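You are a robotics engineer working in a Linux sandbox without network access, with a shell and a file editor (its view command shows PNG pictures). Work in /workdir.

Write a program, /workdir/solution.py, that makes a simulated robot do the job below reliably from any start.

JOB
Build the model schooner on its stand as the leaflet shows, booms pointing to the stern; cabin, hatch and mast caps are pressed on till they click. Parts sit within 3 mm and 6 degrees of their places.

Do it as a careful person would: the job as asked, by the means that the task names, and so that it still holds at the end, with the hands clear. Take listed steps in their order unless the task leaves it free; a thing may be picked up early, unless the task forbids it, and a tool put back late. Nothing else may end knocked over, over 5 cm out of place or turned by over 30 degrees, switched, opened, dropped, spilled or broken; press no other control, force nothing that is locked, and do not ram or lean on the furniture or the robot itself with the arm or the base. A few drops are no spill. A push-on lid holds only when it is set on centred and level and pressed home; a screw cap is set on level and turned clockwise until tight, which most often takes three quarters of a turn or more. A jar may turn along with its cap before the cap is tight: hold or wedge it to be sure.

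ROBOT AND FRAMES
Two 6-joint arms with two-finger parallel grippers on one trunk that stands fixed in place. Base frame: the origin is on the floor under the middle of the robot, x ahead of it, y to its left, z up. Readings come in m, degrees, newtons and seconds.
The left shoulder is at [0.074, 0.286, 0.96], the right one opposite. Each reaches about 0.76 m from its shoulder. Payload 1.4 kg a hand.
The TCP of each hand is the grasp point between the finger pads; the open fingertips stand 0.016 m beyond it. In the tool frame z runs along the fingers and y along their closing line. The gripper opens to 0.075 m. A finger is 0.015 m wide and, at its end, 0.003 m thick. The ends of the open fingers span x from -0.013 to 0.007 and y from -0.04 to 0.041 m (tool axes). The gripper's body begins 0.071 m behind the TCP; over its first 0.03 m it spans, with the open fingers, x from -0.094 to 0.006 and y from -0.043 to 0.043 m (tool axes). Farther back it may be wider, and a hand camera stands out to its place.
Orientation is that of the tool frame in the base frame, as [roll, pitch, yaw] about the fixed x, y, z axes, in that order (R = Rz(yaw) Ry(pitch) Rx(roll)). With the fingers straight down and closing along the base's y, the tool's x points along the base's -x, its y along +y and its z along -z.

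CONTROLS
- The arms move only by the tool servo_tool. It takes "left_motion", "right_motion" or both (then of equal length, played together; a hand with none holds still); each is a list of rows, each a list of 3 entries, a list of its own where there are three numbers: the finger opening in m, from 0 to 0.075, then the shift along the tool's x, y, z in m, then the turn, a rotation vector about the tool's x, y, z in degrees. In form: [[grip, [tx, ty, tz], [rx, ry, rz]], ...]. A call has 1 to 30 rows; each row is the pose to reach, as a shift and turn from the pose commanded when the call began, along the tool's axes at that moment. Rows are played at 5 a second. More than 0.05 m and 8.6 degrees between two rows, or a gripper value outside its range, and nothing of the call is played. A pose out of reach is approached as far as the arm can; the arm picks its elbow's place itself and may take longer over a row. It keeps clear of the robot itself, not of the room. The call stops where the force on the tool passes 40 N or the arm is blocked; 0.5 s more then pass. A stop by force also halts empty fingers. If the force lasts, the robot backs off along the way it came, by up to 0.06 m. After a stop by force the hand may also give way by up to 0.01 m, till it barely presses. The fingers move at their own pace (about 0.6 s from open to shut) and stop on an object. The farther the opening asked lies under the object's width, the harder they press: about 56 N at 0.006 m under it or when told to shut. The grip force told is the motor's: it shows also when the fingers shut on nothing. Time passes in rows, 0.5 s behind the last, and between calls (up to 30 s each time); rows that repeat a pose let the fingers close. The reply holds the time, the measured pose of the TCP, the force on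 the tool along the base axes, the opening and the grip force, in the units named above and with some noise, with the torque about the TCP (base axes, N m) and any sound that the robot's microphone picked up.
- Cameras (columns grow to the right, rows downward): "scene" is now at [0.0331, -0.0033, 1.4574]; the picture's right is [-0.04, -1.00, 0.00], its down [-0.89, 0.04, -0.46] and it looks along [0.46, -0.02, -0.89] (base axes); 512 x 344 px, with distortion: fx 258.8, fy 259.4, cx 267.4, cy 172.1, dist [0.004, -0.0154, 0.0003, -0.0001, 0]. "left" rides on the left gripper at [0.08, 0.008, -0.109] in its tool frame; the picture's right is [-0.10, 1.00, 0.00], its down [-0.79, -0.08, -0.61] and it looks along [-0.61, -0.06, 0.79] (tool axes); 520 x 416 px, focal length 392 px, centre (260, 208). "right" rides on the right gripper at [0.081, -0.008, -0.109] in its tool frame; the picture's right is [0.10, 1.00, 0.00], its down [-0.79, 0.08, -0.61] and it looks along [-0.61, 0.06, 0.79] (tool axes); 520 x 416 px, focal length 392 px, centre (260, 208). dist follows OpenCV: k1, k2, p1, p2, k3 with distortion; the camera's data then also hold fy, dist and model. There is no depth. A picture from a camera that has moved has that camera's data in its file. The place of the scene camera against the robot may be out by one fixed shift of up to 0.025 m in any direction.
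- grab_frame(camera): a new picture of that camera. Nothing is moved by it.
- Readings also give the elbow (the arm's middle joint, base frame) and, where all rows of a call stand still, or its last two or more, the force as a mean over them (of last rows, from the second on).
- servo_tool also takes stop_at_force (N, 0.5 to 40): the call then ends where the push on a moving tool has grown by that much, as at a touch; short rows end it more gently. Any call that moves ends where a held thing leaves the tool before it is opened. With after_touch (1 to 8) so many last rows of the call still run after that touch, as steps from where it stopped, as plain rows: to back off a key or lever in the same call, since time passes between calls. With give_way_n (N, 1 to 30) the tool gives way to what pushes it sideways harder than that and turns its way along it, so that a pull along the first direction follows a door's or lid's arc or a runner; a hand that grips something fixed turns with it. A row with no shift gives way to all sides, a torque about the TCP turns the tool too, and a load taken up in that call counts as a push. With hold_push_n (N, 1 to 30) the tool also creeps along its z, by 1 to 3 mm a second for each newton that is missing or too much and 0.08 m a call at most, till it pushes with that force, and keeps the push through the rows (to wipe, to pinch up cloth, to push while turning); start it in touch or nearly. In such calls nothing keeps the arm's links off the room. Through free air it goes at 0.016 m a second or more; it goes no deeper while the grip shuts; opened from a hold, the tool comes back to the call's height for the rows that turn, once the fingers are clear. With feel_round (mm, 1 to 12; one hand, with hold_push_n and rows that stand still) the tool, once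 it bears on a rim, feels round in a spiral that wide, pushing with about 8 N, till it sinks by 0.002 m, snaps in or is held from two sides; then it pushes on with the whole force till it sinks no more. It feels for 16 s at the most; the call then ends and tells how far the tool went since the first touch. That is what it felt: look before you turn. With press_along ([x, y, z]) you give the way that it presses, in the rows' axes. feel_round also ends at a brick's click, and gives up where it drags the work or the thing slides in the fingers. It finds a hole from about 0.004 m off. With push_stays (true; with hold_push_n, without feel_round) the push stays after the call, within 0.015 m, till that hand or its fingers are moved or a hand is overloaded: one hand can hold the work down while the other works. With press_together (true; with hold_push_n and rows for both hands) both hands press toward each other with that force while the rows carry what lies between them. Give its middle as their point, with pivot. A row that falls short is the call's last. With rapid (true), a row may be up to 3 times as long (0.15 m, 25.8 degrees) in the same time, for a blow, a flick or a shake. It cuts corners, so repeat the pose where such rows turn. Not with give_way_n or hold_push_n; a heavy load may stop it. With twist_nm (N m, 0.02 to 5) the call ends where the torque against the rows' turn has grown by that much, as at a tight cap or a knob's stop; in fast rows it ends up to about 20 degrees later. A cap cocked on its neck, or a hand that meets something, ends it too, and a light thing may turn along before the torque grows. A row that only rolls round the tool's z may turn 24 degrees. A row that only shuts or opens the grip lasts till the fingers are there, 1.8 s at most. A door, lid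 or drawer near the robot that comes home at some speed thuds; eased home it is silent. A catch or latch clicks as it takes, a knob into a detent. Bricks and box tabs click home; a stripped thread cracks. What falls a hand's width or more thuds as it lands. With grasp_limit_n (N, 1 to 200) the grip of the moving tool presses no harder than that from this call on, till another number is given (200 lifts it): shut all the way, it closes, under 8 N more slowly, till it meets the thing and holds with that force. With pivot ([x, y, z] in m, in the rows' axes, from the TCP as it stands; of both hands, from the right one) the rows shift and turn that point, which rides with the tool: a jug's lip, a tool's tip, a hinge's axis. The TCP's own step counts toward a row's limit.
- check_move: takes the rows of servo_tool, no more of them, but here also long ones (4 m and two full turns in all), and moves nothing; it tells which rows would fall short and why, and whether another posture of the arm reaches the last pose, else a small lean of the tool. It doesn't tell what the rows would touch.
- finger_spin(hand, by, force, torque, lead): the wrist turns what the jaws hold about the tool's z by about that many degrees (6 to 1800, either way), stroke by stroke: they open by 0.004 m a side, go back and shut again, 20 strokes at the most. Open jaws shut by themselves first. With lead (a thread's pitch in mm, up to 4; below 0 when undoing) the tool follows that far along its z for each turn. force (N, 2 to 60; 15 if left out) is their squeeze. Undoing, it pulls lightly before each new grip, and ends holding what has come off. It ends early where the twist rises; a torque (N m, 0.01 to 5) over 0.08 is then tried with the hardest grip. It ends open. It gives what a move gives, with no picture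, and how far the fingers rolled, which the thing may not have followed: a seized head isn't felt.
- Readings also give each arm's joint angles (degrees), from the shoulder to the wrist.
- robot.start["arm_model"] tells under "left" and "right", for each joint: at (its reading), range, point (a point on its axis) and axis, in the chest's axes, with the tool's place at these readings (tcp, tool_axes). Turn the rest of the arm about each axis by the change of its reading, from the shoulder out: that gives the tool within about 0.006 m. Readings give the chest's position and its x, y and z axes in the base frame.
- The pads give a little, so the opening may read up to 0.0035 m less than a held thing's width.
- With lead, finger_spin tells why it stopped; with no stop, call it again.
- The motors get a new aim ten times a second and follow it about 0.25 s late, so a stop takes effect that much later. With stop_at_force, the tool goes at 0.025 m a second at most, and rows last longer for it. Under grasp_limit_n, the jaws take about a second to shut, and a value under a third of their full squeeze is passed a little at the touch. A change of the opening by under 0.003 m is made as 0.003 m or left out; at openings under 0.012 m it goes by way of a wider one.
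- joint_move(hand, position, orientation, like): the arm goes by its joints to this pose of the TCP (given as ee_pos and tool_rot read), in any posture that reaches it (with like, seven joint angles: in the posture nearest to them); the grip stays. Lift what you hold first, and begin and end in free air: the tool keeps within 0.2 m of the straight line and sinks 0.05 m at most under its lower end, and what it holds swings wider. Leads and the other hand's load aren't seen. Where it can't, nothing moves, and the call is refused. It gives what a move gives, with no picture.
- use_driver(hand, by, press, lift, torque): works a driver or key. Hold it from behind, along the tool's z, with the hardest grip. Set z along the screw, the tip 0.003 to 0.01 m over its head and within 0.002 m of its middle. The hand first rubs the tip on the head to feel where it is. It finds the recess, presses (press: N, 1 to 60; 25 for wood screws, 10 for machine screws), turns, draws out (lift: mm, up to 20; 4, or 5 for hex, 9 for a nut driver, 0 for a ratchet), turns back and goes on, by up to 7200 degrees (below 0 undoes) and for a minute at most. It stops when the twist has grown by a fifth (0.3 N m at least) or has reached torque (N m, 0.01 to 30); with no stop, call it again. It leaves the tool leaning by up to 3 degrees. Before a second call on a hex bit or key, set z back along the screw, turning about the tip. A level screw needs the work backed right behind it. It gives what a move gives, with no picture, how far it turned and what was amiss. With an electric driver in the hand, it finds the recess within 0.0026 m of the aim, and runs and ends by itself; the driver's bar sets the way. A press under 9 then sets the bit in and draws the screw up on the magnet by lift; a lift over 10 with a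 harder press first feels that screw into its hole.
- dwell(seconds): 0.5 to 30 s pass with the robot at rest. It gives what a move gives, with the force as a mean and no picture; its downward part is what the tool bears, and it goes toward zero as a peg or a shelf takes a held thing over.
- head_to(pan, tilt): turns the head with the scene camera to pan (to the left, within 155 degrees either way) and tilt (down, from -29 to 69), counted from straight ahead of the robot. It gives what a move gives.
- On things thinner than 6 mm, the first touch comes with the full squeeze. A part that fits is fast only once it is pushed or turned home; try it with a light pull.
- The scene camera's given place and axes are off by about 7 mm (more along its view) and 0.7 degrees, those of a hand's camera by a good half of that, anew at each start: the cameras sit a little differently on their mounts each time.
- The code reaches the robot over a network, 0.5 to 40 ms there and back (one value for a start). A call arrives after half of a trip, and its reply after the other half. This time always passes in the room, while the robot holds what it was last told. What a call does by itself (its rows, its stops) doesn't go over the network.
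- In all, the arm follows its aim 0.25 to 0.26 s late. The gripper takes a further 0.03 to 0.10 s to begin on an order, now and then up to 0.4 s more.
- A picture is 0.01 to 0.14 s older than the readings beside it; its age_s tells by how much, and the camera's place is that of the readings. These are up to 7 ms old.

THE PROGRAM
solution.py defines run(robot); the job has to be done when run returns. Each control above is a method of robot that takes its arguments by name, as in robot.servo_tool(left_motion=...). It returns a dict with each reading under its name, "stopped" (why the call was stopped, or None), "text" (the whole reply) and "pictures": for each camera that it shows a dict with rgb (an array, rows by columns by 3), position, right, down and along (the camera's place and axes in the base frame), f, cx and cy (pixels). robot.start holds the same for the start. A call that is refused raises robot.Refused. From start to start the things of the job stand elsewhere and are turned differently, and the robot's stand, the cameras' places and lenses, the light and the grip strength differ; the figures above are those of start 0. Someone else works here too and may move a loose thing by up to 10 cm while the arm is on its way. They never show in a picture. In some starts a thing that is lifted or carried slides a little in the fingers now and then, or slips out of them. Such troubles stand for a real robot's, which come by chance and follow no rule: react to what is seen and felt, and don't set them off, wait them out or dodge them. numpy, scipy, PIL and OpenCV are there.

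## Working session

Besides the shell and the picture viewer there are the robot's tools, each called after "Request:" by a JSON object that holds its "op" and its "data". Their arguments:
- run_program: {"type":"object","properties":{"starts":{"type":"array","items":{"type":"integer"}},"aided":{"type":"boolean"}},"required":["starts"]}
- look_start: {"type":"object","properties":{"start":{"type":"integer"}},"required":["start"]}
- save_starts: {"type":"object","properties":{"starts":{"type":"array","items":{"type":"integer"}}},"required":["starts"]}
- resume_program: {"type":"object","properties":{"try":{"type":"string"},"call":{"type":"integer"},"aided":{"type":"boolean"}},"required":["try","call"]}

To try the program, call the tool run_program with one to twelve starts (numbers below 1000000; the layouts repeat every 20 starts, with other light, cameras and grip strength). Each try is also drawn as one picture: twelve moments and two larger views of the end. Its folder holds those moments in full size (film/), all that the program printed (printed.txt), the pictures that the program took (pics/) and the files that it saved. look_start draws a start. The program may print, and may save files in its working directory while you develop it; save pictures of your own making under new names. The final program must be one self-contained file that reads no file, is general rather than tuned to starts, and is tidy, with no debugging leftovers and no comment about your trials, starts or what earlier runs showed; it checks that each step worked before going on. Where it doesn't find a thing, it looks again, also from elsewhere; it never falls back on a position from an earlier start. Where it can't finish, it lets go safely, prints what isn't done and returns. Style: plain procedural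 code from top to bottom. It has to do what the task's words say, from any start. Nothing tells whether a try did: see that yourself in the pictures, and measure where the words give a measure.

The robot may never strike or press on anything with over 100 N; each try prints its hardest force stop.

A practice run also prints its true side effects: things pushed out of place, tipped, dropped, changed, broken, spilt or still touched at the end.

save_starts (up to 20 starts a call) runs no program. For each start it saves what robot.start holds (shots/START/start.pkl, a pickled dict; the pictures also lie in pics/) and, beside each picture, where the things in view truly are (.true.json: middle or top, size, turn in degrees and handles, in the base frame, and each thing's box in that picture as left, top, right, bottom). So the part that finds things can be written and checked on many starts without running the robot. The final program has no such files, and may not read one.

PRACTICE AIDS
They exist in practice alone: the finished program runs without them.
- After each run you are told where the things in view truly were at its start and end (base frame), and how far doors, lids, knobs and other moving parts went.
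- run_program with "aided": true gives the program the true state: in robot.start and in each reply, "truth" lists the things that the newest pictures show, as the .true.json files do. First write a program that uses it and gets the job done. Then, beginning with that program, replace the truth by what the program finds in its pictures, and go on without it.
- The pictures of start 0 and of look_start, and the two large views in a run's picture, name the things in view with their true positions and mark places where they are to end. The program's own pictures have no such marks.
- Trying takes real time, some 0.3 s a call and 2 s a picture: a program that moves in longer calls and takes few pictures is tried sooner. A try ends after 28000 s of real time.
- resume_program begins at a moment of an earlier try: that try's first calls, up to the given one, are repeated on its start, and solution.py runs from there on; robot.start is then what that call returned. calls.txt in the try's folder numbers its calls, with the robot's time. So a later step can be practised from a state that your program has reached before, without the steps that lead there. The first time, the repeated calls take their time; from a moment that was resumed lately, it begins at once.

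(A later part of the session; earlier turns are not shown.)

```bash
cd /workdir; cat src/f_motion.py
```

```text
# ---------------------------------------------------------------- moving

RUN_UP = np.array([0.35, 0.6, 0.6, 0.8, 0.9, 0.8]) * DEG
ESCAPES = [(0.04, 0), (0.08, 0), (0.12, 0), (0.16, 0), (0.2, 0), (0, 0.03), (0.04, 0.04), (0, 0.08), (0.1, 0.08)]  # up and back


def leeway(arm, q):
    """How far each joint is from its limit; the wrist also has to stay ahead of the shoulder."""
    reading, upper, lower = q - arm.errors[0], q[..., 1:2], q[..., 1:2] + q[..., 2:3]
    out = UPPER_ARM * np.sin(upper) + FOREARM[0] * np.cos(lower) + FOREARM[2] * np.sin(lower)
    return np.where(out > 0.08, np.minimum(reading - LOWEST, HIGHEST - reading), -1)


def is_cramped(arm, q, margin):
    """Whether the hand comes that near to its own upper arm or to the column under it."""
    if q[2] + q[3] < 70 * DEG:
        return False
    bodies, column = arm_bodies(arm, q, OPEN), (COLUMN, arm.parent.local @ frame(axes=turn(Z * q[0])))
    return gap(bodies[:3] + bodies[-1:], boxed([([bodies[4], column], 0)]), margin, floor=0) < margin


def reach(arm, tool):
    """The joint angles for this pose of the tool, or None."""
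    q = joints_for(arm.parent.local, tool)
    return q if leeway(arm, q).min() > 0 and not is_cramped(arm, q, 0.016) else None


def joints_or_trouble(arm, tool):
    q = reach(arm, tool)
    if q is None:
        raise Trouble("out of the %s arm's reach" % arm.name)
    return q


def tool_at(arm, q):
    return link_poses(arm.parent.local, q)[6]


def load_of(arm):
    return next((thing for thing in world.things if thing.parent is arm), None)


def other_arm(arm):
    return world.arms[OTHER[arm.name]]


def obstacles_for(arm, without=(), other_at=None):
    """All that this arm has to keep clear of, with the other arm where it is or in the given posture."""
    things = [thing for thing in world.things if not any(rides_on(thing, other) for other in (arm, *without))]
    return boxed([(placed(things), 0), (world.fixtures.values(), 0.004), (arm_bodies(other_arm(arm), other_at), 0.025)])


def boxed(groups):
    """Obstacles from groups of bodies, each group with a distance to keep on top."""
    bodies = [body for group, _ in groups for body in group]
    clouds = [carry(pose, shape.cloud) for shape, pose in bodies]
    return Record(bodies=bodies, clouds=clouds, pads=np.array([pad for group, pad in groups for _ in group]),
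                  low=np.array([cloud.min(0) for cloud in clouds]), high=np.array([cloud.max(0) for cloud in clouds]))


def gap(bodies, obstacles, enough=0.05, floor=TABLE, hopeless=-3 * MM):
    """The least distance of these bodies from the table and the obstacles, up to what is enough."""
    least = enough
    for shape, pose in bodies:
        corners = carry(pose, shape.corners)
        low, high = corners.min(0), corners.max(0)
        least = min(least, low[2] - floor)
        apart = np.maximum(obstacles.low - high, low - obstacles.high).max(1) - obstacles.pads
        for k in np.flatnonzero(apart < least):
            if least < hopeless:
                return least
            (other, other_pose), cloud, pad = obstacles.bodies[k], obstacles.clouds[k], obstacles.pads[k]
            near = cloud[(np.maximum(low - cloud, cloud - high) < max(least, 0) + pad).all(1)]
            if len(near):
                least = min(least, clearance(shape, (near - pose[:3, 3]) @ pose[:3, :3]).min() - pad)
            least = min(least, clearance(other, carry(inverse(other_pose) @ pose, shape.cloud)).min() - pad)
    return least


def moving_bodies(arm, q, opening=None):
    """The bodies of the arm and of its load at these joint angles."""
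    bodies = arm_bodies(arm, q, opening)
    return bodies + [(thing.shape, bodies[2][1] @ thing.local) for thing in world.things if thing.parent is arm]


def span(one, two):
    return np.linalg.norm((one - two) * LEVERS, axis=-1)


def within_limits(arm, q):
    return np.clip(q, LOWEST + arm.errors[0] + DEG, HIGHEST + arm.errors[0] - DEG)


def tightened(corners, is_free):
    """The way with its needless corners left out and the others drawn in."""
    rest, corners = corners[1:], corners[:1]
    while rest:
        skip = next((n for n in range(len(rest) - 1, 0, -1) if is_free(corners[-1], rest[n])), 0)
        corners, rest = corners + [rest[skip]], rest[skip + 1:]
    for share, k in itertools.product((0.6, 0.35, 0.2), range(1, len(corners) - 1)):
        before, corner, after = corners[k - 1:k + 2]
        chord = before + (after - before) * span(before, corner) / (span(before, corner) + span(corner, after))
        nearer = corner + share * (chord - corner)
        if is_free(before, nearer) and is_free(nearer, after):
            corners[k] = nearer
    return corners


def find_way(arm, goal):
    """Corner postures of a free way to the goal, or None: two trees of postures grow from its ends till they meet."""
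    obstacles, start, opening = obstacles_for(arm), arm.q, max(arm.opening, arm.width)
    limits = np.minimum(np.minimum(leeway(arm, start), leeway(arm, goal)), 0) - 1e-9
    ends = [(gap(moving_bodies(arm, end, opening), obstacles, hopeless=-1) - 2 * MM, end) for end in (start, goal)]

    def advance(a, b, margin):
        done, last = 0.0, a
        while done < span(a, b):
            q = a + (b - a) * done / span(a, b)
            needed = min(margin, *(room + 8 * margin * span(q, end) for room, end in ends))
            spare = gap(moving_bodies(arm, q, opening), obstacles, needed + 0.04, hopeless=needed) - needed
            if spare < 0 or (leeway(arm, q) < limits).any() or (span(q, start) > 0.03 and is_cramped(arm, q, 0.012)):
                return last
            done, last = done + 0.6 * spare + 0.005, q
        return b

    def grow(tree, toward, margin):
        branch = tree[span(np.array([branch[-1] for branch in tree]), toward).argmin()]
        tip = advance(branch[-1], toward, margin)
        if tip is toward or span(tip, branch[-1]) > 0.01:
            tree.append(branch + [tip if tip is toward else 0.8 * tip + 0.2 * branch[-1]])
        return tip is toward

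    for margin, rounds in ((0.022, 80), (0.013, 200), (0.005, 500)):
        trees = [[start]], [[goal]]
        for k in range(rounds):
            near, far = trees[k % 2], trees[1 - k % 2]
            if k < 19:
                tool, (up, back) = tool_at(arm, near[0][0]), ESCAPES[(k - 1) // 2]
                aim = joints_for(arm.parent.local, shifted(tool, Z * up - tool[:3, 2] * back))
            else:
                tip = near[world.random.integers(len(near))][-1]
                aim = tip + world.random.uniform() * (PARKED - tip) * (0, 1, 1, 0.5, 0.5, 0) * (k % 3 > 0)
                aim = aim + world.random.normal(size=6) * world.random.uniform(0.02, 0.16) / np.sqrt(LEVERS)
            count = len(near)
            if k:
                grow(near, within_limits(arm, aim), margin)
            if (len(near) > count or not k) and grow(far, near[-1][-1], margin):
                if margin < 0.01: log("  hard way", margin, k)  #D
                return tightened(trees[0][-1] + trees[1][-1][-2::-1], lambda a, b: advance(a, b, margin) is b)
    log("no way", [round(room * 1000) for room, _ in ends], start / DEG, goal / DEG)  #D
    return None


def note_sound(arm, heard):
    """A snap tells that the part at the hand has clicked home, a pop that it has come off again."""
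    parts = [thing for thing in world.things if thing.name in CLICKING and thing.socket]
    for sound in re.findall("click|snap|pop", str(heard)) if parts else ():
        min(parts, key=lambda part: norm(middle_of(part) - pose_of(arm)[:3, 3])).clicked = sound != "pop"


def send(arm, aims):
    """Plays these poses, given as the robot reads them, as rows."""
    for first in range(0, len(aims), 30):
        rows = [inverse(arm.command) @ aim for aim in aims[first:first + 30]]
        rows = [[arm.opening, row[:3, 3].tolist(), (turn_of(row[:3, :3]) / DEG).tolist()] for row in rows]
        reply = note_reply(world.robot.servo_tool(**{arm.name + "_motion": rows}))
        arm.command = aims[first:first + 30][-1]
        note_sound(arm, reply.get("heard"))
        if reply.get("heard"): log("  heard", reply["heard"])  #D
        if "out of reach" in reply["text"]:
            log("  short row", arm.q / DEG)  #D
            arm.synced = False
        if reply["stopped"]:
            for each in world.arms.values():
                each.command, each.synced = read_tool(reply, each.name), False
            for load in filter(None, map(load_of, world.arms.values())) if "left the tool" in reply["stopped"] else ():
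                load.pinched = np.inf
            raise Trouble("the %s arm was stopped: %s" % (arm.name, reply["stopped"]))


def aim_for(arm, q, push):
    """What to ask of the joints so that they rest at q: ahead of it by their friction, by the load and by a push of the tool."""
    effects, torques = joint_effects(q)
    load, point = load_of(arm), Z * 0.016
    if load:
        point, push = carry(load.local, load.shape.centre), push + Z * sum(solid.weight for solid in load.shape.solids)
    extra = effects.T @ np.concatenate([push, np.cross(tool_at(arm, q)[:3, :3] @ point, push)])
    lead = np.where(arm.forward, 1, -1) * (FRICTION[0] + FRICTION[1] * abs(torques)) + arm.trim
    lead += extra * (1 / STIFFNESS + np.maximum(arm.errors[1], 0) * (norm(push) > 4))
    return np.clip(q - (arm.errors * error_terms(arm, q)).sum(0) + lead, LOWEST, HIGHEST)


def play(arm, path, pushes=(0, 0, 0)):
    """Follows a path of true joint angles, with a push for all of it or for each posture."""
    aims, last, asked = [], arm.q, joints_for(SHOULDERS[arm.name], arm.command)
    for q, push in zip(path, np.broadcast_to(pushes, (len(path), 3))):
        back = np.where(arm.forward, last - q, q - last) * LEVERS
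        arm.forward, last = arm.forward ^ (back > 0.45 * MM), np.where((back < 0) | (back > 0.45 * MM), q, last)
        aim = aim_for(arm, q, push)
        step = joint_effects(aim)[0] @ (aim - asked)
        count = math.ceil(max(norm(step[:3]) / 0.042, norm(step[3:]) / (7.2 * DEG), 1))
        aims += [link_poses(SHOULDERS[arm.name], each)[6] for each in np.linspace(asked, aim, count + 1)[1:]]
        asked = aim
    send(arm, aims)


def note_trim(arm, q):
    """Learns from where a slow move through free air has ended how the aim has to be trimmed."""
    arm.trim = np.clip(arm.trim + (q - arm.q) / (1.4 + 0.6 * arm.trims), -3 * DEG, 3 * DEG)
    arm.trims = min(arm.trims + 1, 3)


def sync(arm):
    """Makes the robot's commanded pose known again, by a move of the joints to where the arm is."""
    aim = link_poses(SHOULDERS[arm.name], aim_for(arm, arm.q, np.zeros(3)))[6]
    angles = Rotation.from_matrix(aim[:3, :3]).as_euler("xyz", degrees=True)
    try:
        note_reply(world.robot.joint_move(hand=arm.name, position=aim[:3, 3].tolist(), orientation=angles.tolist()))
        arm.command, arm.synced = aim, True
    except world.robot.Refused:
        log("  sync refused")  #D
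        arm.synced = False


def travel(arm, goal, alone=False):
    """Goes to a posture by a free way; unless it has to manage alone, the other arm is parked if it is in the way."""
    other = other_arm(arm)
    alone, bodies = alone or load_of(other) or is_parked(other), boxed([(arm_bodies(other), 0.025)])
    if not alone and goal is not PARKED and min(gap(moving_bodies(arm, q), bodies, floor=0) for q in np.linspace(goal, arm.q, 5)[:-1]) < 0.02:
        park(other)
    arm.trim, arm.trims = np.zeros(6), 0
    if not arm.synced:
        sync(arm)
    corners, path = find_way(arm, goal), []
    if not corners and not alone and not is_parked(other):
        travel(other, PARKED, True)
        corners = find_way(arm, goal)
    if not corners:
        raise Trouble("no free way for the %s arm" % arm.name)
    for a, b in zip(corners, corners[1:]):
        tools = [tool_at(arm, q) for q in np.linspace(a, b, 6)]
        steps = [step_between(one, two) for one, two in zip(tools, tools[1:])]
        count = math.ceil(5 * max(max(norm(step[:3]) / 0.035, norm(step[3:]) / (6 * DEG)) for step in steps) + 1e-6)
        path += [*np.linspace(a, b, count + 1)[1:], b]
    play(arm, path)
    if span(arm.q, goal) > 0.012:
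        play(arm, [goal] * 3)
    if span(arm.q, goal) > 0.03:
        arm.synced = False
        raise Trouble("the %s arm didn't get where it was sent" % arm.name)


def is_parked(arm):
    return abs(arm.q - PARKED).max() < 5 * DEG


def park(arm):
    if not is_parked(arm):
        travel(arm, PARKED)


def glide(arm, goal, pace=0.01, push=(0, 0, 0)):
    """Moves the tool straight to the goal, by that far a row. Returns the joint angles that it should end with."""
    start = pose_of(arm)
    step = step_between(start, goal)
    count = math.ceil(max(norm(step[:3]) / pace, norm(step[3:]) / (4 * DEG), 1))
    path = [joints_for(arm.parent.local, nudged(start, step * min(1, k / count))) for k in range(1, count + 2)]
    play(arm, path, push)
    return path[-1]


def run_in(arm, goal, back):
    """Comes to the goal from a little way back, so that each joint always runs in from the same side."""
    q = joints_or_trouble(arm, goal)
    run = joints_for(arm.parent.local, shifted(goal, back)) - q
    run = np.maximum(abs(run), RUN_UP) * np.where(run > -0.02 * DEG, 1, -1)
    run *= min(1, *((leeway(arm, q) + 3 * DEG) / abs(run)), 5 * DEG / abs(run).max())
    play(arm, [q + run * share for share in (0.7, 1, 1, 0.6, 0.3, 0.15, 0.06, 0, 0)])
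    note_trim(arm, q)


def set_opening(arm, opening):
    arm.opening = opening
    send(arm, [arm.command] * 2)


# ---------------------------------------------------------------- choosing where to look from

def view_postures(arm, target, distance, count, tilt):
    """Postures in which the camera looks past the fingertips at the target, from about that distance."""
    mount = arm.camera.local
    for _ in range(count):
        yaw, pitch, roll, far, up, side = world.random.uniform(-1, 1, 6)
        axes = turn(Z * yaw * np.pi) @ turn(Y * (pitch + 0.3) * -tilt * DEG) @ turn(X * roll * tilt * 0.7 * DEG) @ DOWN
        sight = mount[:3, :3] @ unit((0.12 * side, -0.2 + 0.1 * up, 1))
        q = reach(arm, frame(target - axes @ (mount[:3, 3] + sight * distance * (1 + 0.12 * far)), axes))
        if q is not None and leeway(arm, q).min() > 3 * DEG:
            yield q


def view_from(arm, q, without=()):
    """What the arm's camera would have before it in this posture."""
    blockers = placed(thing for thing in world.things if not rides_on(thing, arm) and thing not in without)
    own = moving_bodies(arm, q, OPEN)
    return Record(pose=own[2][1] @ arm.camera.local, focal=392, centre=np.array([260, 208]), size=np.array([520, 416]),
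                  blockers=blockers + own[:3] + own[8:] + arm_bodies(other_arm(arm)))


def first_free(arm, postures, avoid=()):
    """The first of these postures that leaves the open hand plenty of room, or None."""
    obstacles = [obstacles_for(arm, other_at=None if load_of(other_arm(arm)) else PARKED), boxed([([PLATFORM, *avoid], 0.02)])]
    return next((q for q in postures if all(gap(moving_bodies(arm, q, OPEN), each) > 0.018 for each in obstacles)), None)


def best_view(arm, things, target, distance, earlier=(), avoid=()):
    """A free posture from which the things show well near the target, from another side than the earlier places, or None."""
    scored = []
    for q in itertools.islice(view_postures(arm, target, distance, 2000, 65), 100):
        amounts = []
        for thing in things:
            view, pose = view_from(arm, q, [thing]), pose_of(thing)
            edges = visible_edges(thing.shape, pose, view)
            amounts.append(edges.weights @ np.exp(-np.linalg.norm(carry(pose, thing.shape.points[edges.index]) - target, axis=1) / 0.06))
        sight = view.pose[:3, 3] - target
        fresh = min([1] + [0.1 + norm(np.cross(unit(sight), unit(place - target))) for place in earlier])
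        fresh *= 1 + (len(things) > 1 and in_sight(view_from(arm, q), target[None])[0])
        scored.append((np.prod(amounts) ** (1 / len(things)) * fresh / norm(sight) / (1 + 0.3 * span(q, arm.q)), len(scored), q))
    return first_free(arm, [q for score, _, q in sorted(scored, reverse=True) if score > 0], avoid)


def go_to_see(things, target, distance, earlier=(), avoid=(), arms=None):
    """Brings the camera of an empty hand to where it shows these things. Returns that arm, or None."""
    arms = arms or sorted(world.arms.values(), key=lambda arm: norm(arm.parent.local[:3, 3] - target))
    for factor, arm in itertools.product((1, 1.35, 1.8), arms):
        posture = None if load_of(arm) else best_view(arm, things, target, distance * factor, earlier, avoid)
        if posture is not None:
            arm.opening = OPEN
            travel(arm, posture)
            return arm
    return None
```

```bash
cd /workdir; cat src/g_find.py
```

```text
# ---------------------------------------------------------------- finding things

BIG = ("stand", "red plank", "blue plank", "yellow plank", "tray", "deck", "keel", "leaflet", "white plank")
FLAT = (*PLANKS, "tray", "stand")
FACING = ("tray", "leaflet")
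LOOK_ALIKES = ("cask", "helm", "cap")
AREA = np.array([(0.14, -0.72), (0.96, 0.72)])


def plan_view(eye, pitch):
    """A view from this place straight down on the whole table, with that much of it to a pixel."""
    view = Record(pose=frame(eye, np.diag([1, -1, -1])), focal=(eye[2] - TABLE) / pitch, blockers=[], pitch=pitch,
                  centre=np.array([eye[0] - AREA[0, 0], AREA[1, 1] - eye[1]]) / pitch, size=(np.ptp(AREA, axis=0) / pitch).astype(int))
    view.places = on_level(view, np.dstack(np.meshgrid(*map(np.arange, view.size))), TABLE)
    return view


MAP = plan_view(Z * 1000, 2 * MM)


def paint(image, view, points, value):
    """Fills the outline of these points in an image of the view."""
    points = points[(points - view.pose[:3, 3]) @ view.pose[:3, 2] > 0.015]
    if len(points):
        cv2.fillConvexPoly(image, cv2.convexHull(project(view, points).round().astype(np.int32)), value)
    return image


def flat_tops():
    """The corners and the colour of each known top that a part may lie on, the lowest first."""
    tops = [(carry(pose_of(thing), thing.shape.solids[0].points), thing.shape.solids[0].colour) for thing in world.things if thing.name in FLAT]
    return sorted(tops, key=lambda top: top[0][:, 2].max())


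def ground_map():
    heights = np.full(MAP.size[::-1], TABLE, np.float32)
    for corners, _ in flat_tops():
        paint(heights, MAP, corners, corners[:, 2].max())
    return np.dstack([MAP.places[..., :2], heights])


def coverage(view, places):
    """How well a hand's view shows each of these places, from 0 to 1."""
    free = np.ones(view.size[::-1], np.float32)
    free[[0, -1]] = free[:, [0, -1]] = 0
    for shape, pose in view.blockers:
        for solid in shape.solids[any(shape is SHAPES[name] for name in FLAT):]:
            paint(free, view, carry(pose, solid.points if shape.solids[1:] else shape.cloud), 0)
    rays = view.pose[:3, 3] - places
    distance = np.linalg.norm(rays, axis=-1)
    return (pixels_at(cv2.erode(free, np.ones((7, 7))), project(view, places))
            * np.clip((0.7 - distance) / 0.35, 0, 1) * np.clip((rays[..., 2] / distance - 0.35) / 0.35, 0, 1))


def colour_heat(views, name):
    """For each cell of the map, how much a spot of the part's colours stands out there in these views."""
    shape = SHAPES[name]
    colours = np.array([solid.colour for solid in shape.solids])[shape.skin[:, 6].astype(int)]
    colours = [colour for colour in set(colours) if np.mean(colours == colour) > 0.15]
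    places = ground_map() + Z * (0.04 if name == "large gaff" else 0.009)
    under = [(cv2.dilate(paint(np.zeros(MAP.size[::-1]), MAP, corners, 3), np.ones((9, 9))), colour) for corners, colour in flat_tops()]
    total, ground, weight = np.zeros((3, *MAP.size[::-1]), np.float32)
    for view in views:
        shown = coverage(view, places)
        cells = shown > 0
        pixels = pixels_at(view.image, project(view, places))[cells]
        own = sum(likeness(pixels, colour) for colour in colours)
        rest = likeness(pixels, "table") + likeness(pixels, "pale wood")
        for mask, colour in under:
            rest[mask[cells] > 0] += 3 * likeness(pixels[mask[cells] > 0], colour)
        total[cells] += shown[cells] * own / (own + rest + 0.02)
        ground[cells] += shown[cells] * rest / (own + rest + 0.02)
        weight += shown
    width = np.sort(np.ptp(shape.corners, axis=0))[1].clip(0, 0.03) / MAP.pitch
    spot, round_it, on_table = (cv2.GaussianBlur(values, (0, 0), blur) / (cv2.GaussianBlur(weight, (0, 0), blur) + 0.3)
                                for values, blur in ((total, 0.3 * width), (total, 1.5 * width), (ground, 12)))
    return (spot - round_it) * np.clip(2 * on_table, 0.3, 1)


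def yaws_for(name, count):
    yaws = wrap(np.arange(count) * 2 * np.pi / count)
    return yaws[abs(yaws) < 40 * DEG] if name in FACING else yaws


def outline_heat(view, name):
    """For each cell of the map, how well a big thing that stands there, turned in the best way, goes with the view."""
    shape, level = SHAPES[name], plan_view(view.pose[:3, 3], 3 * MM)
    pixels = project(view, level.places)
    shown = cv2.erode(np.float32(((pixels > 0) & (pixels < view.size)).all(2)), np.ones((5, 5)))
    image, half = pixels_at(view.image, pixels), int(1.6 * shape.radius / level.pitch) + 2
    for other, pose in view.blockers:
        if other is not SHAPES["tray"] and other is not SHAPES["leaflet"]:
            paint(shown, level, carry(pose, other.solids[0].points), 0)
    field = np.dstack([edge_field(image, 1.2), colour_share(image, shape.solids[0].colour)]) * cv2.erode(shown, np.ones((4, 4)))[..., None]
    field = np.pad(field, ((half, half), (half, half), (0, 0)))
    place = on_level(level, np.argwhere(shown).mean(0)[::-1], TABLE) if shown.any() else level.places[0, 0]
    wide, heat = Record(**vars(level) | dict(centre=level.centre + 1000, size=level.size + 2000)), 0
    for yaw in yaws_for(name, 90):
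        pose, kernel = resting(name, turn(Z * yaw), place), np.zeros((2 * half + 1, 2 * half + 1, 4), np.float32)
        edges, skin = visible_edges(shape, pose, wide), visible_skin(shape, pose, wide)[0]
        (u, v), (x, y) = (np.clip(p - project(wide, place) + half + 0.5, 0, 2 * half).astype(int).T for p in (edges.pixels, skin))
        a, b = edges.normals.T
        np.add.at(kernel[..., :3], (v, u), ([a * a - 0.3, 2 * a * b, b * b - 0.3] * edges.weights).T / (edges.weights.sum() + 1))
        np.add.at(kernel[..., 3], (y, x), 0.2 / max(len(skin), 1))
        heat = np.maximum(heat, cv2.matchTemplate(field, kernel, cv2.TM_CCORR))
    return pixels_at(heat, project(level, MAP.places))


def peaks_in(heat, count, apart):
    """The places of the highest peaks of a map."""
    places = []
    while len(places) < count and heat.max() > 0.04:
        places.append(MAP.places[tuple(peak_of(heat)[::-1])])
        cv2.circle(heat, peak_of(heat), int(apart / MAP.pitch), 0, -1)
    return places


def grounds_near(place, name):
    """The levels that a part may rest on at this place."""
    u, v = project(MAP, place).astype(int)
    return [TABLE] if name in BIG else np.unique(ground_map()[max(v - 4, 0):v + 5, max(u - 4, 0):u + 5, 2].round(3))


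def likely_poses(view, name, place, within):
    """The resting poses near a place whose edges and colours go best with the view."""
    shape, bare, found = SHAPES[name], Record(**vars(view) | dict(blockers=[])), []
    scale = view.focal / norm(view.pose[:3, 3] - place)
    reach, blur = int(within * scale) + 2, max(1.2, shape.radius * scale / 45)
    squares = windows(edge_field(view.image, blur), reach)
    shares = {colour: windows(colour_share(view.image, colour) - 0.4, reach) for colour in {solid.colour for solid in shape.solids}}
    for rest, ground in itertools.product(rests_of(name), grounds_near(place, name)):
        count = 1 if name in ROUND and abs(rest[2, 2]) > 0.999 else int(np.clip(2 * shape.radius * scale / blur, 24, 72))
        merits, poses = [], []
        for yaw in yaws_for(name, count):
            pose = resting(name, turn(Z * yaw) @ rest, np.array([*place[:2], ground]))
            edges, (pixels, colours) = visible_edges(shape, pose, bare), visible_skin(shape, pose, bare)
            skip, middle = 1 + len(pixels) // 50, carry(pose, shape.centre)
            (u, v), colours = pixels[::skip].round().astype(int).T, colours[::skip]
            scores = edge_scores(squares, edges) - 0.12 * edges.weights.sum() + 0.2 * skip * sum(
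                shares[colour][v[colours == colour], u[colours == colour]].sum((0, 1)) for colour in set(colours))
            merits.append(scores.max())
            poses.append(shifted(pose, on_level(view, project(view, middle) + peak_of(scores) - reach, middle[2]) - middle))
        tops = np.flatnonzero((merits >= np.roll(merits, 1)) & (merits >= np.roll(merits, -1)))
        found += [(merits[k], poses[k]) for k in sorted(tops, key=merits.__getitem__)[-2:]]
    return [pose for _, pose in sorted(found, key=lambda each: -each[0])[:8]]


def sunk_by(points, things):
    """How deep these points are in the things or in the table."""
    return -min([points[:, 2].min() - TABLE] + [clearance(shape, carry(inverse(pose), points)).min() for shape, pose in placed(things)])


def is_taken(name, pose):
    """Whether a known thing is in this place already."""
    core = carry(pose, (SHAPES[name].skin[:, :3] + SHAPES[name].centre) / 2)
    return sunk_by(core, [thing for thing in world.things if name in BIG or thing.name not in FLAT]) > MM


def sightings(view, name, place, within):
    """Fits of a thing of this name near a place, the best first."""
    shape, doubt = SHAPES[name], spread((3, 3, 1 + 9 * (view.camera is world.head)), (0.7, 0.7, 6))
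    fits = [rate(fit_shape(shape, pose, view, doubt, (3, 2, 2)), shape, view) for pose in likely_poses(view, name, place, within)]
    return sorted(fits, key=lambda fit: -fit.merit)


def candidates(views, name, wanted):
    """Fits of what looks most like a thing of this name in the wanted cells of the map, the best first."""
    fits, shape, radius = [], SHAPES[name], SHAPES[name].radius
    for view in views:
        view.blockers = view.robot + placed(world.things)
    if name in BIG:
        for view in views:
            for place in peaks_in(outline_heat(view, name) * wanted, 3, 0.04):
                fits += sightings(view, name, place, 0.012)[:1]
    else:
        for place in peaks_in(colour_heat(views, name) * wanted, 6, np.clip(1.3 * radius, 0.015, 0.03)):
            shown = {view: coverage(view, place[None, None] + Z * 0.02).item() for view in views}
            seen = [fit for view in sorted(views, key=shown.get)[-2:] if shown[view] > 0.3 * max(shown.values())
                    for fit in sightings(view, name, place, 0.008 + 0.5 * radius)[:1]]
            if seen:
                fits.append(max(seen, key=lambda fit: fit.merit))
                fits[-1].score = np.mean([fit.score for fit in seen]) - 0.1 * (len(seen) < 2)
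    for place in tray_stations(name):
        seen = [rate(fit_shape(shape, pose_of(place), view, spread(1.5, 2), (3, 2, 2)), shape, view) for view in views]
        fits += sorted((fit for fit in seen if fit.count > 20 and fit.score > 0.7), key=lambda fit: fit.score)[-1:]
    return sorted((fit for fit in fits if fit.score > 0.45 and not is_taken(name, fit.pose)), key=lambda fit: -fit.score)


def joint_fit(name, pose, views, leaning):
    """The pose near this one that suits all the views; a leaning thing may be tilted and raised."""
    shape, slack = SHAPES[name], spread(0.5, 0.5)
    doubt, guess = spread((3, 3, 4 if leaning else 0.5), (12, 12, 8) if leaning else (1.5, 1.5, 8)), pose
    for reaches in ((5, 3), (3, 2)):
        parts = [evidence(fit_shape(shape, pose, view, doubt, reaches), pose, slack) for view in views]
        information = np.linalg.inv(doubt) + sum(part[0] for part in parts)
        pose = nudged(pose, np.linalg.solve(information, sum(part[1] for part in parts) + np.linalg.solve(doubt, step_between(pose, guess))))
    fits = [rate(fit_shape(shape, pose, view, slack, (2,)), shape, view) for view in views]
    support, score, merit, count = np.mean([(fit.support, fit.score, fit.merit, fit.count) for fit in fits], 0)
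    unlikely = 0.04 * leaning + 25 * max(0, sunk_by(carry(pose, shape.cloud), world.things) - 1.2 * MM) * (not socket_at(name, pose))
    return Record(name=name, pose=pose, doubt=np.linalg.inv(information) + slack, support=support, score=score, merit=merit - unlikely * count)


def inspect(name, pose):
    """Looks closely, from two sides, at what seems to be a thing in this pose, and takes note of what it is."""
    probe, views = Record(shape=SHAPES[name], local=pose, parent=None), []
    middle = middle_of(probe)
    for _ in range(2):
        arm = go_to_see([probe], middle, 0.18 + 1.2 * probe.shape.radius, [view.pose[:3, 3] for view in views], placed([probe]))
        views += [look(arm)] if arm else []
    names = [other for other in (LOOK_ALIKES if name in LOOK_ALIKES else [name]) if is_missing(other)]
    fits = [joint_fit(other, fit.pose, views, leaning) for other in names for view in views
            for fit in sightings(view, other, middle, 0.015)[:5] for leaning in (False, True)[:1 + (other not in FACING + ("stand",))]]
    fits += [joint_fit(name, pose, views, False)] if views and socket_at(name, pose) else []
    fits = sorted((fit for fit in fits if not is_taken(fit.name, fit.pose)), key=lambda fit: -fit.merit)
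    say_fits(name, pose, fits, views)  #D
    lenience = 0.04 * min(world.sought.count(name) + (name == "helm"), 3)
    if fits and fits[0].score > 0.6 - lenience and fits[0].support > 0.33 - 0.6 * lenience:
        back = inverse(views[-1].pose)
        thing = add_thing(fits[0].name, back @ fits[0].pose, both(back[:3, :3]) @ fits[0].doubt @ both(back[:3, :3]).T, views[-1].camera)
        attach(thing, None)
        thing.socket, thing.confirmed = socket_at(thing.name, pose_of(thing)), True


def socket_at(name, pose):
    return next((place for place in tray_stations(name) if norm(pose_of(place)[:3, 3] - pose[:3, 3]) < 0.004 and pose[2, 2] > 0.95), None)


def is_missing(name):
    return len(named(name)) < 1 + (name in ROUND)


def survey(wanted, most):
    """Pictures from the hands that together show the wanted cells of the map."""
    places, need, views = ground_map()[::12, ::12], wanted[::12, ::12].astype(float), []
    for arm in world.arms.values():
        reachable = np.linalg.norm(places - arm.parent.local[:3, 3], axis=2) < 0.8
        own, postures = need * reachable * (places[..., 1] * SIDE[arm.name] > -0.08), []
        while not load_of(arm) and len(postures) < most and own.sum() > 0.08 * wanted[::12, ::12].sum() / most + 1:
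            targets = world.random.choice(places.reshape(-1, 3), 30, p=own.ravel() / own.sum())
            options = [q for target in targets for q in itertools.islice(view_postures(arm, target, 0.37, 40, 40), 2)]
            posture = first_free(arm, sorted(options, key=lambda q: -(coverage(view_from(arm, q), places) * own).sum()))
            if posture is None:
                break
            left = 1 - 0.8 * coverage(view_from(arm, posture), places)
            own, need, postures = own * left, need * left, postures + [posture]
        while postures:
            arm.opening = OPEN
            travel(arm, postures.pop(span(np.array(postures), arm.q).argmin()))
            views.append(look(arm))
            say("survey", None, views[-1])  #D
    return views


def cells_near(things, distance):
    """The cells of the map within that distance of the area that these things span."""
    inside = paint(np.zeros(MAP.size[::-1], np.uint8), MAP, np.vstack([carry(pose, shape.corners) for shape, pose in placed(things)]), 1)
    return cv2.distanceTransform(1 - inside, cv2.DIST_L2, 5) * MAP.pitch <= distance


def find(names, views, wanted):
    """Finds the missing things of these names among what the views show of the wanted cells."""
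    for name in names:
        for fit in candidates(views, name, wanted) if views and is_missing(name) else ():
            if is_missing(name) and not is_taken(name, fit.pose):
                inspect(name, fit.pose)
```

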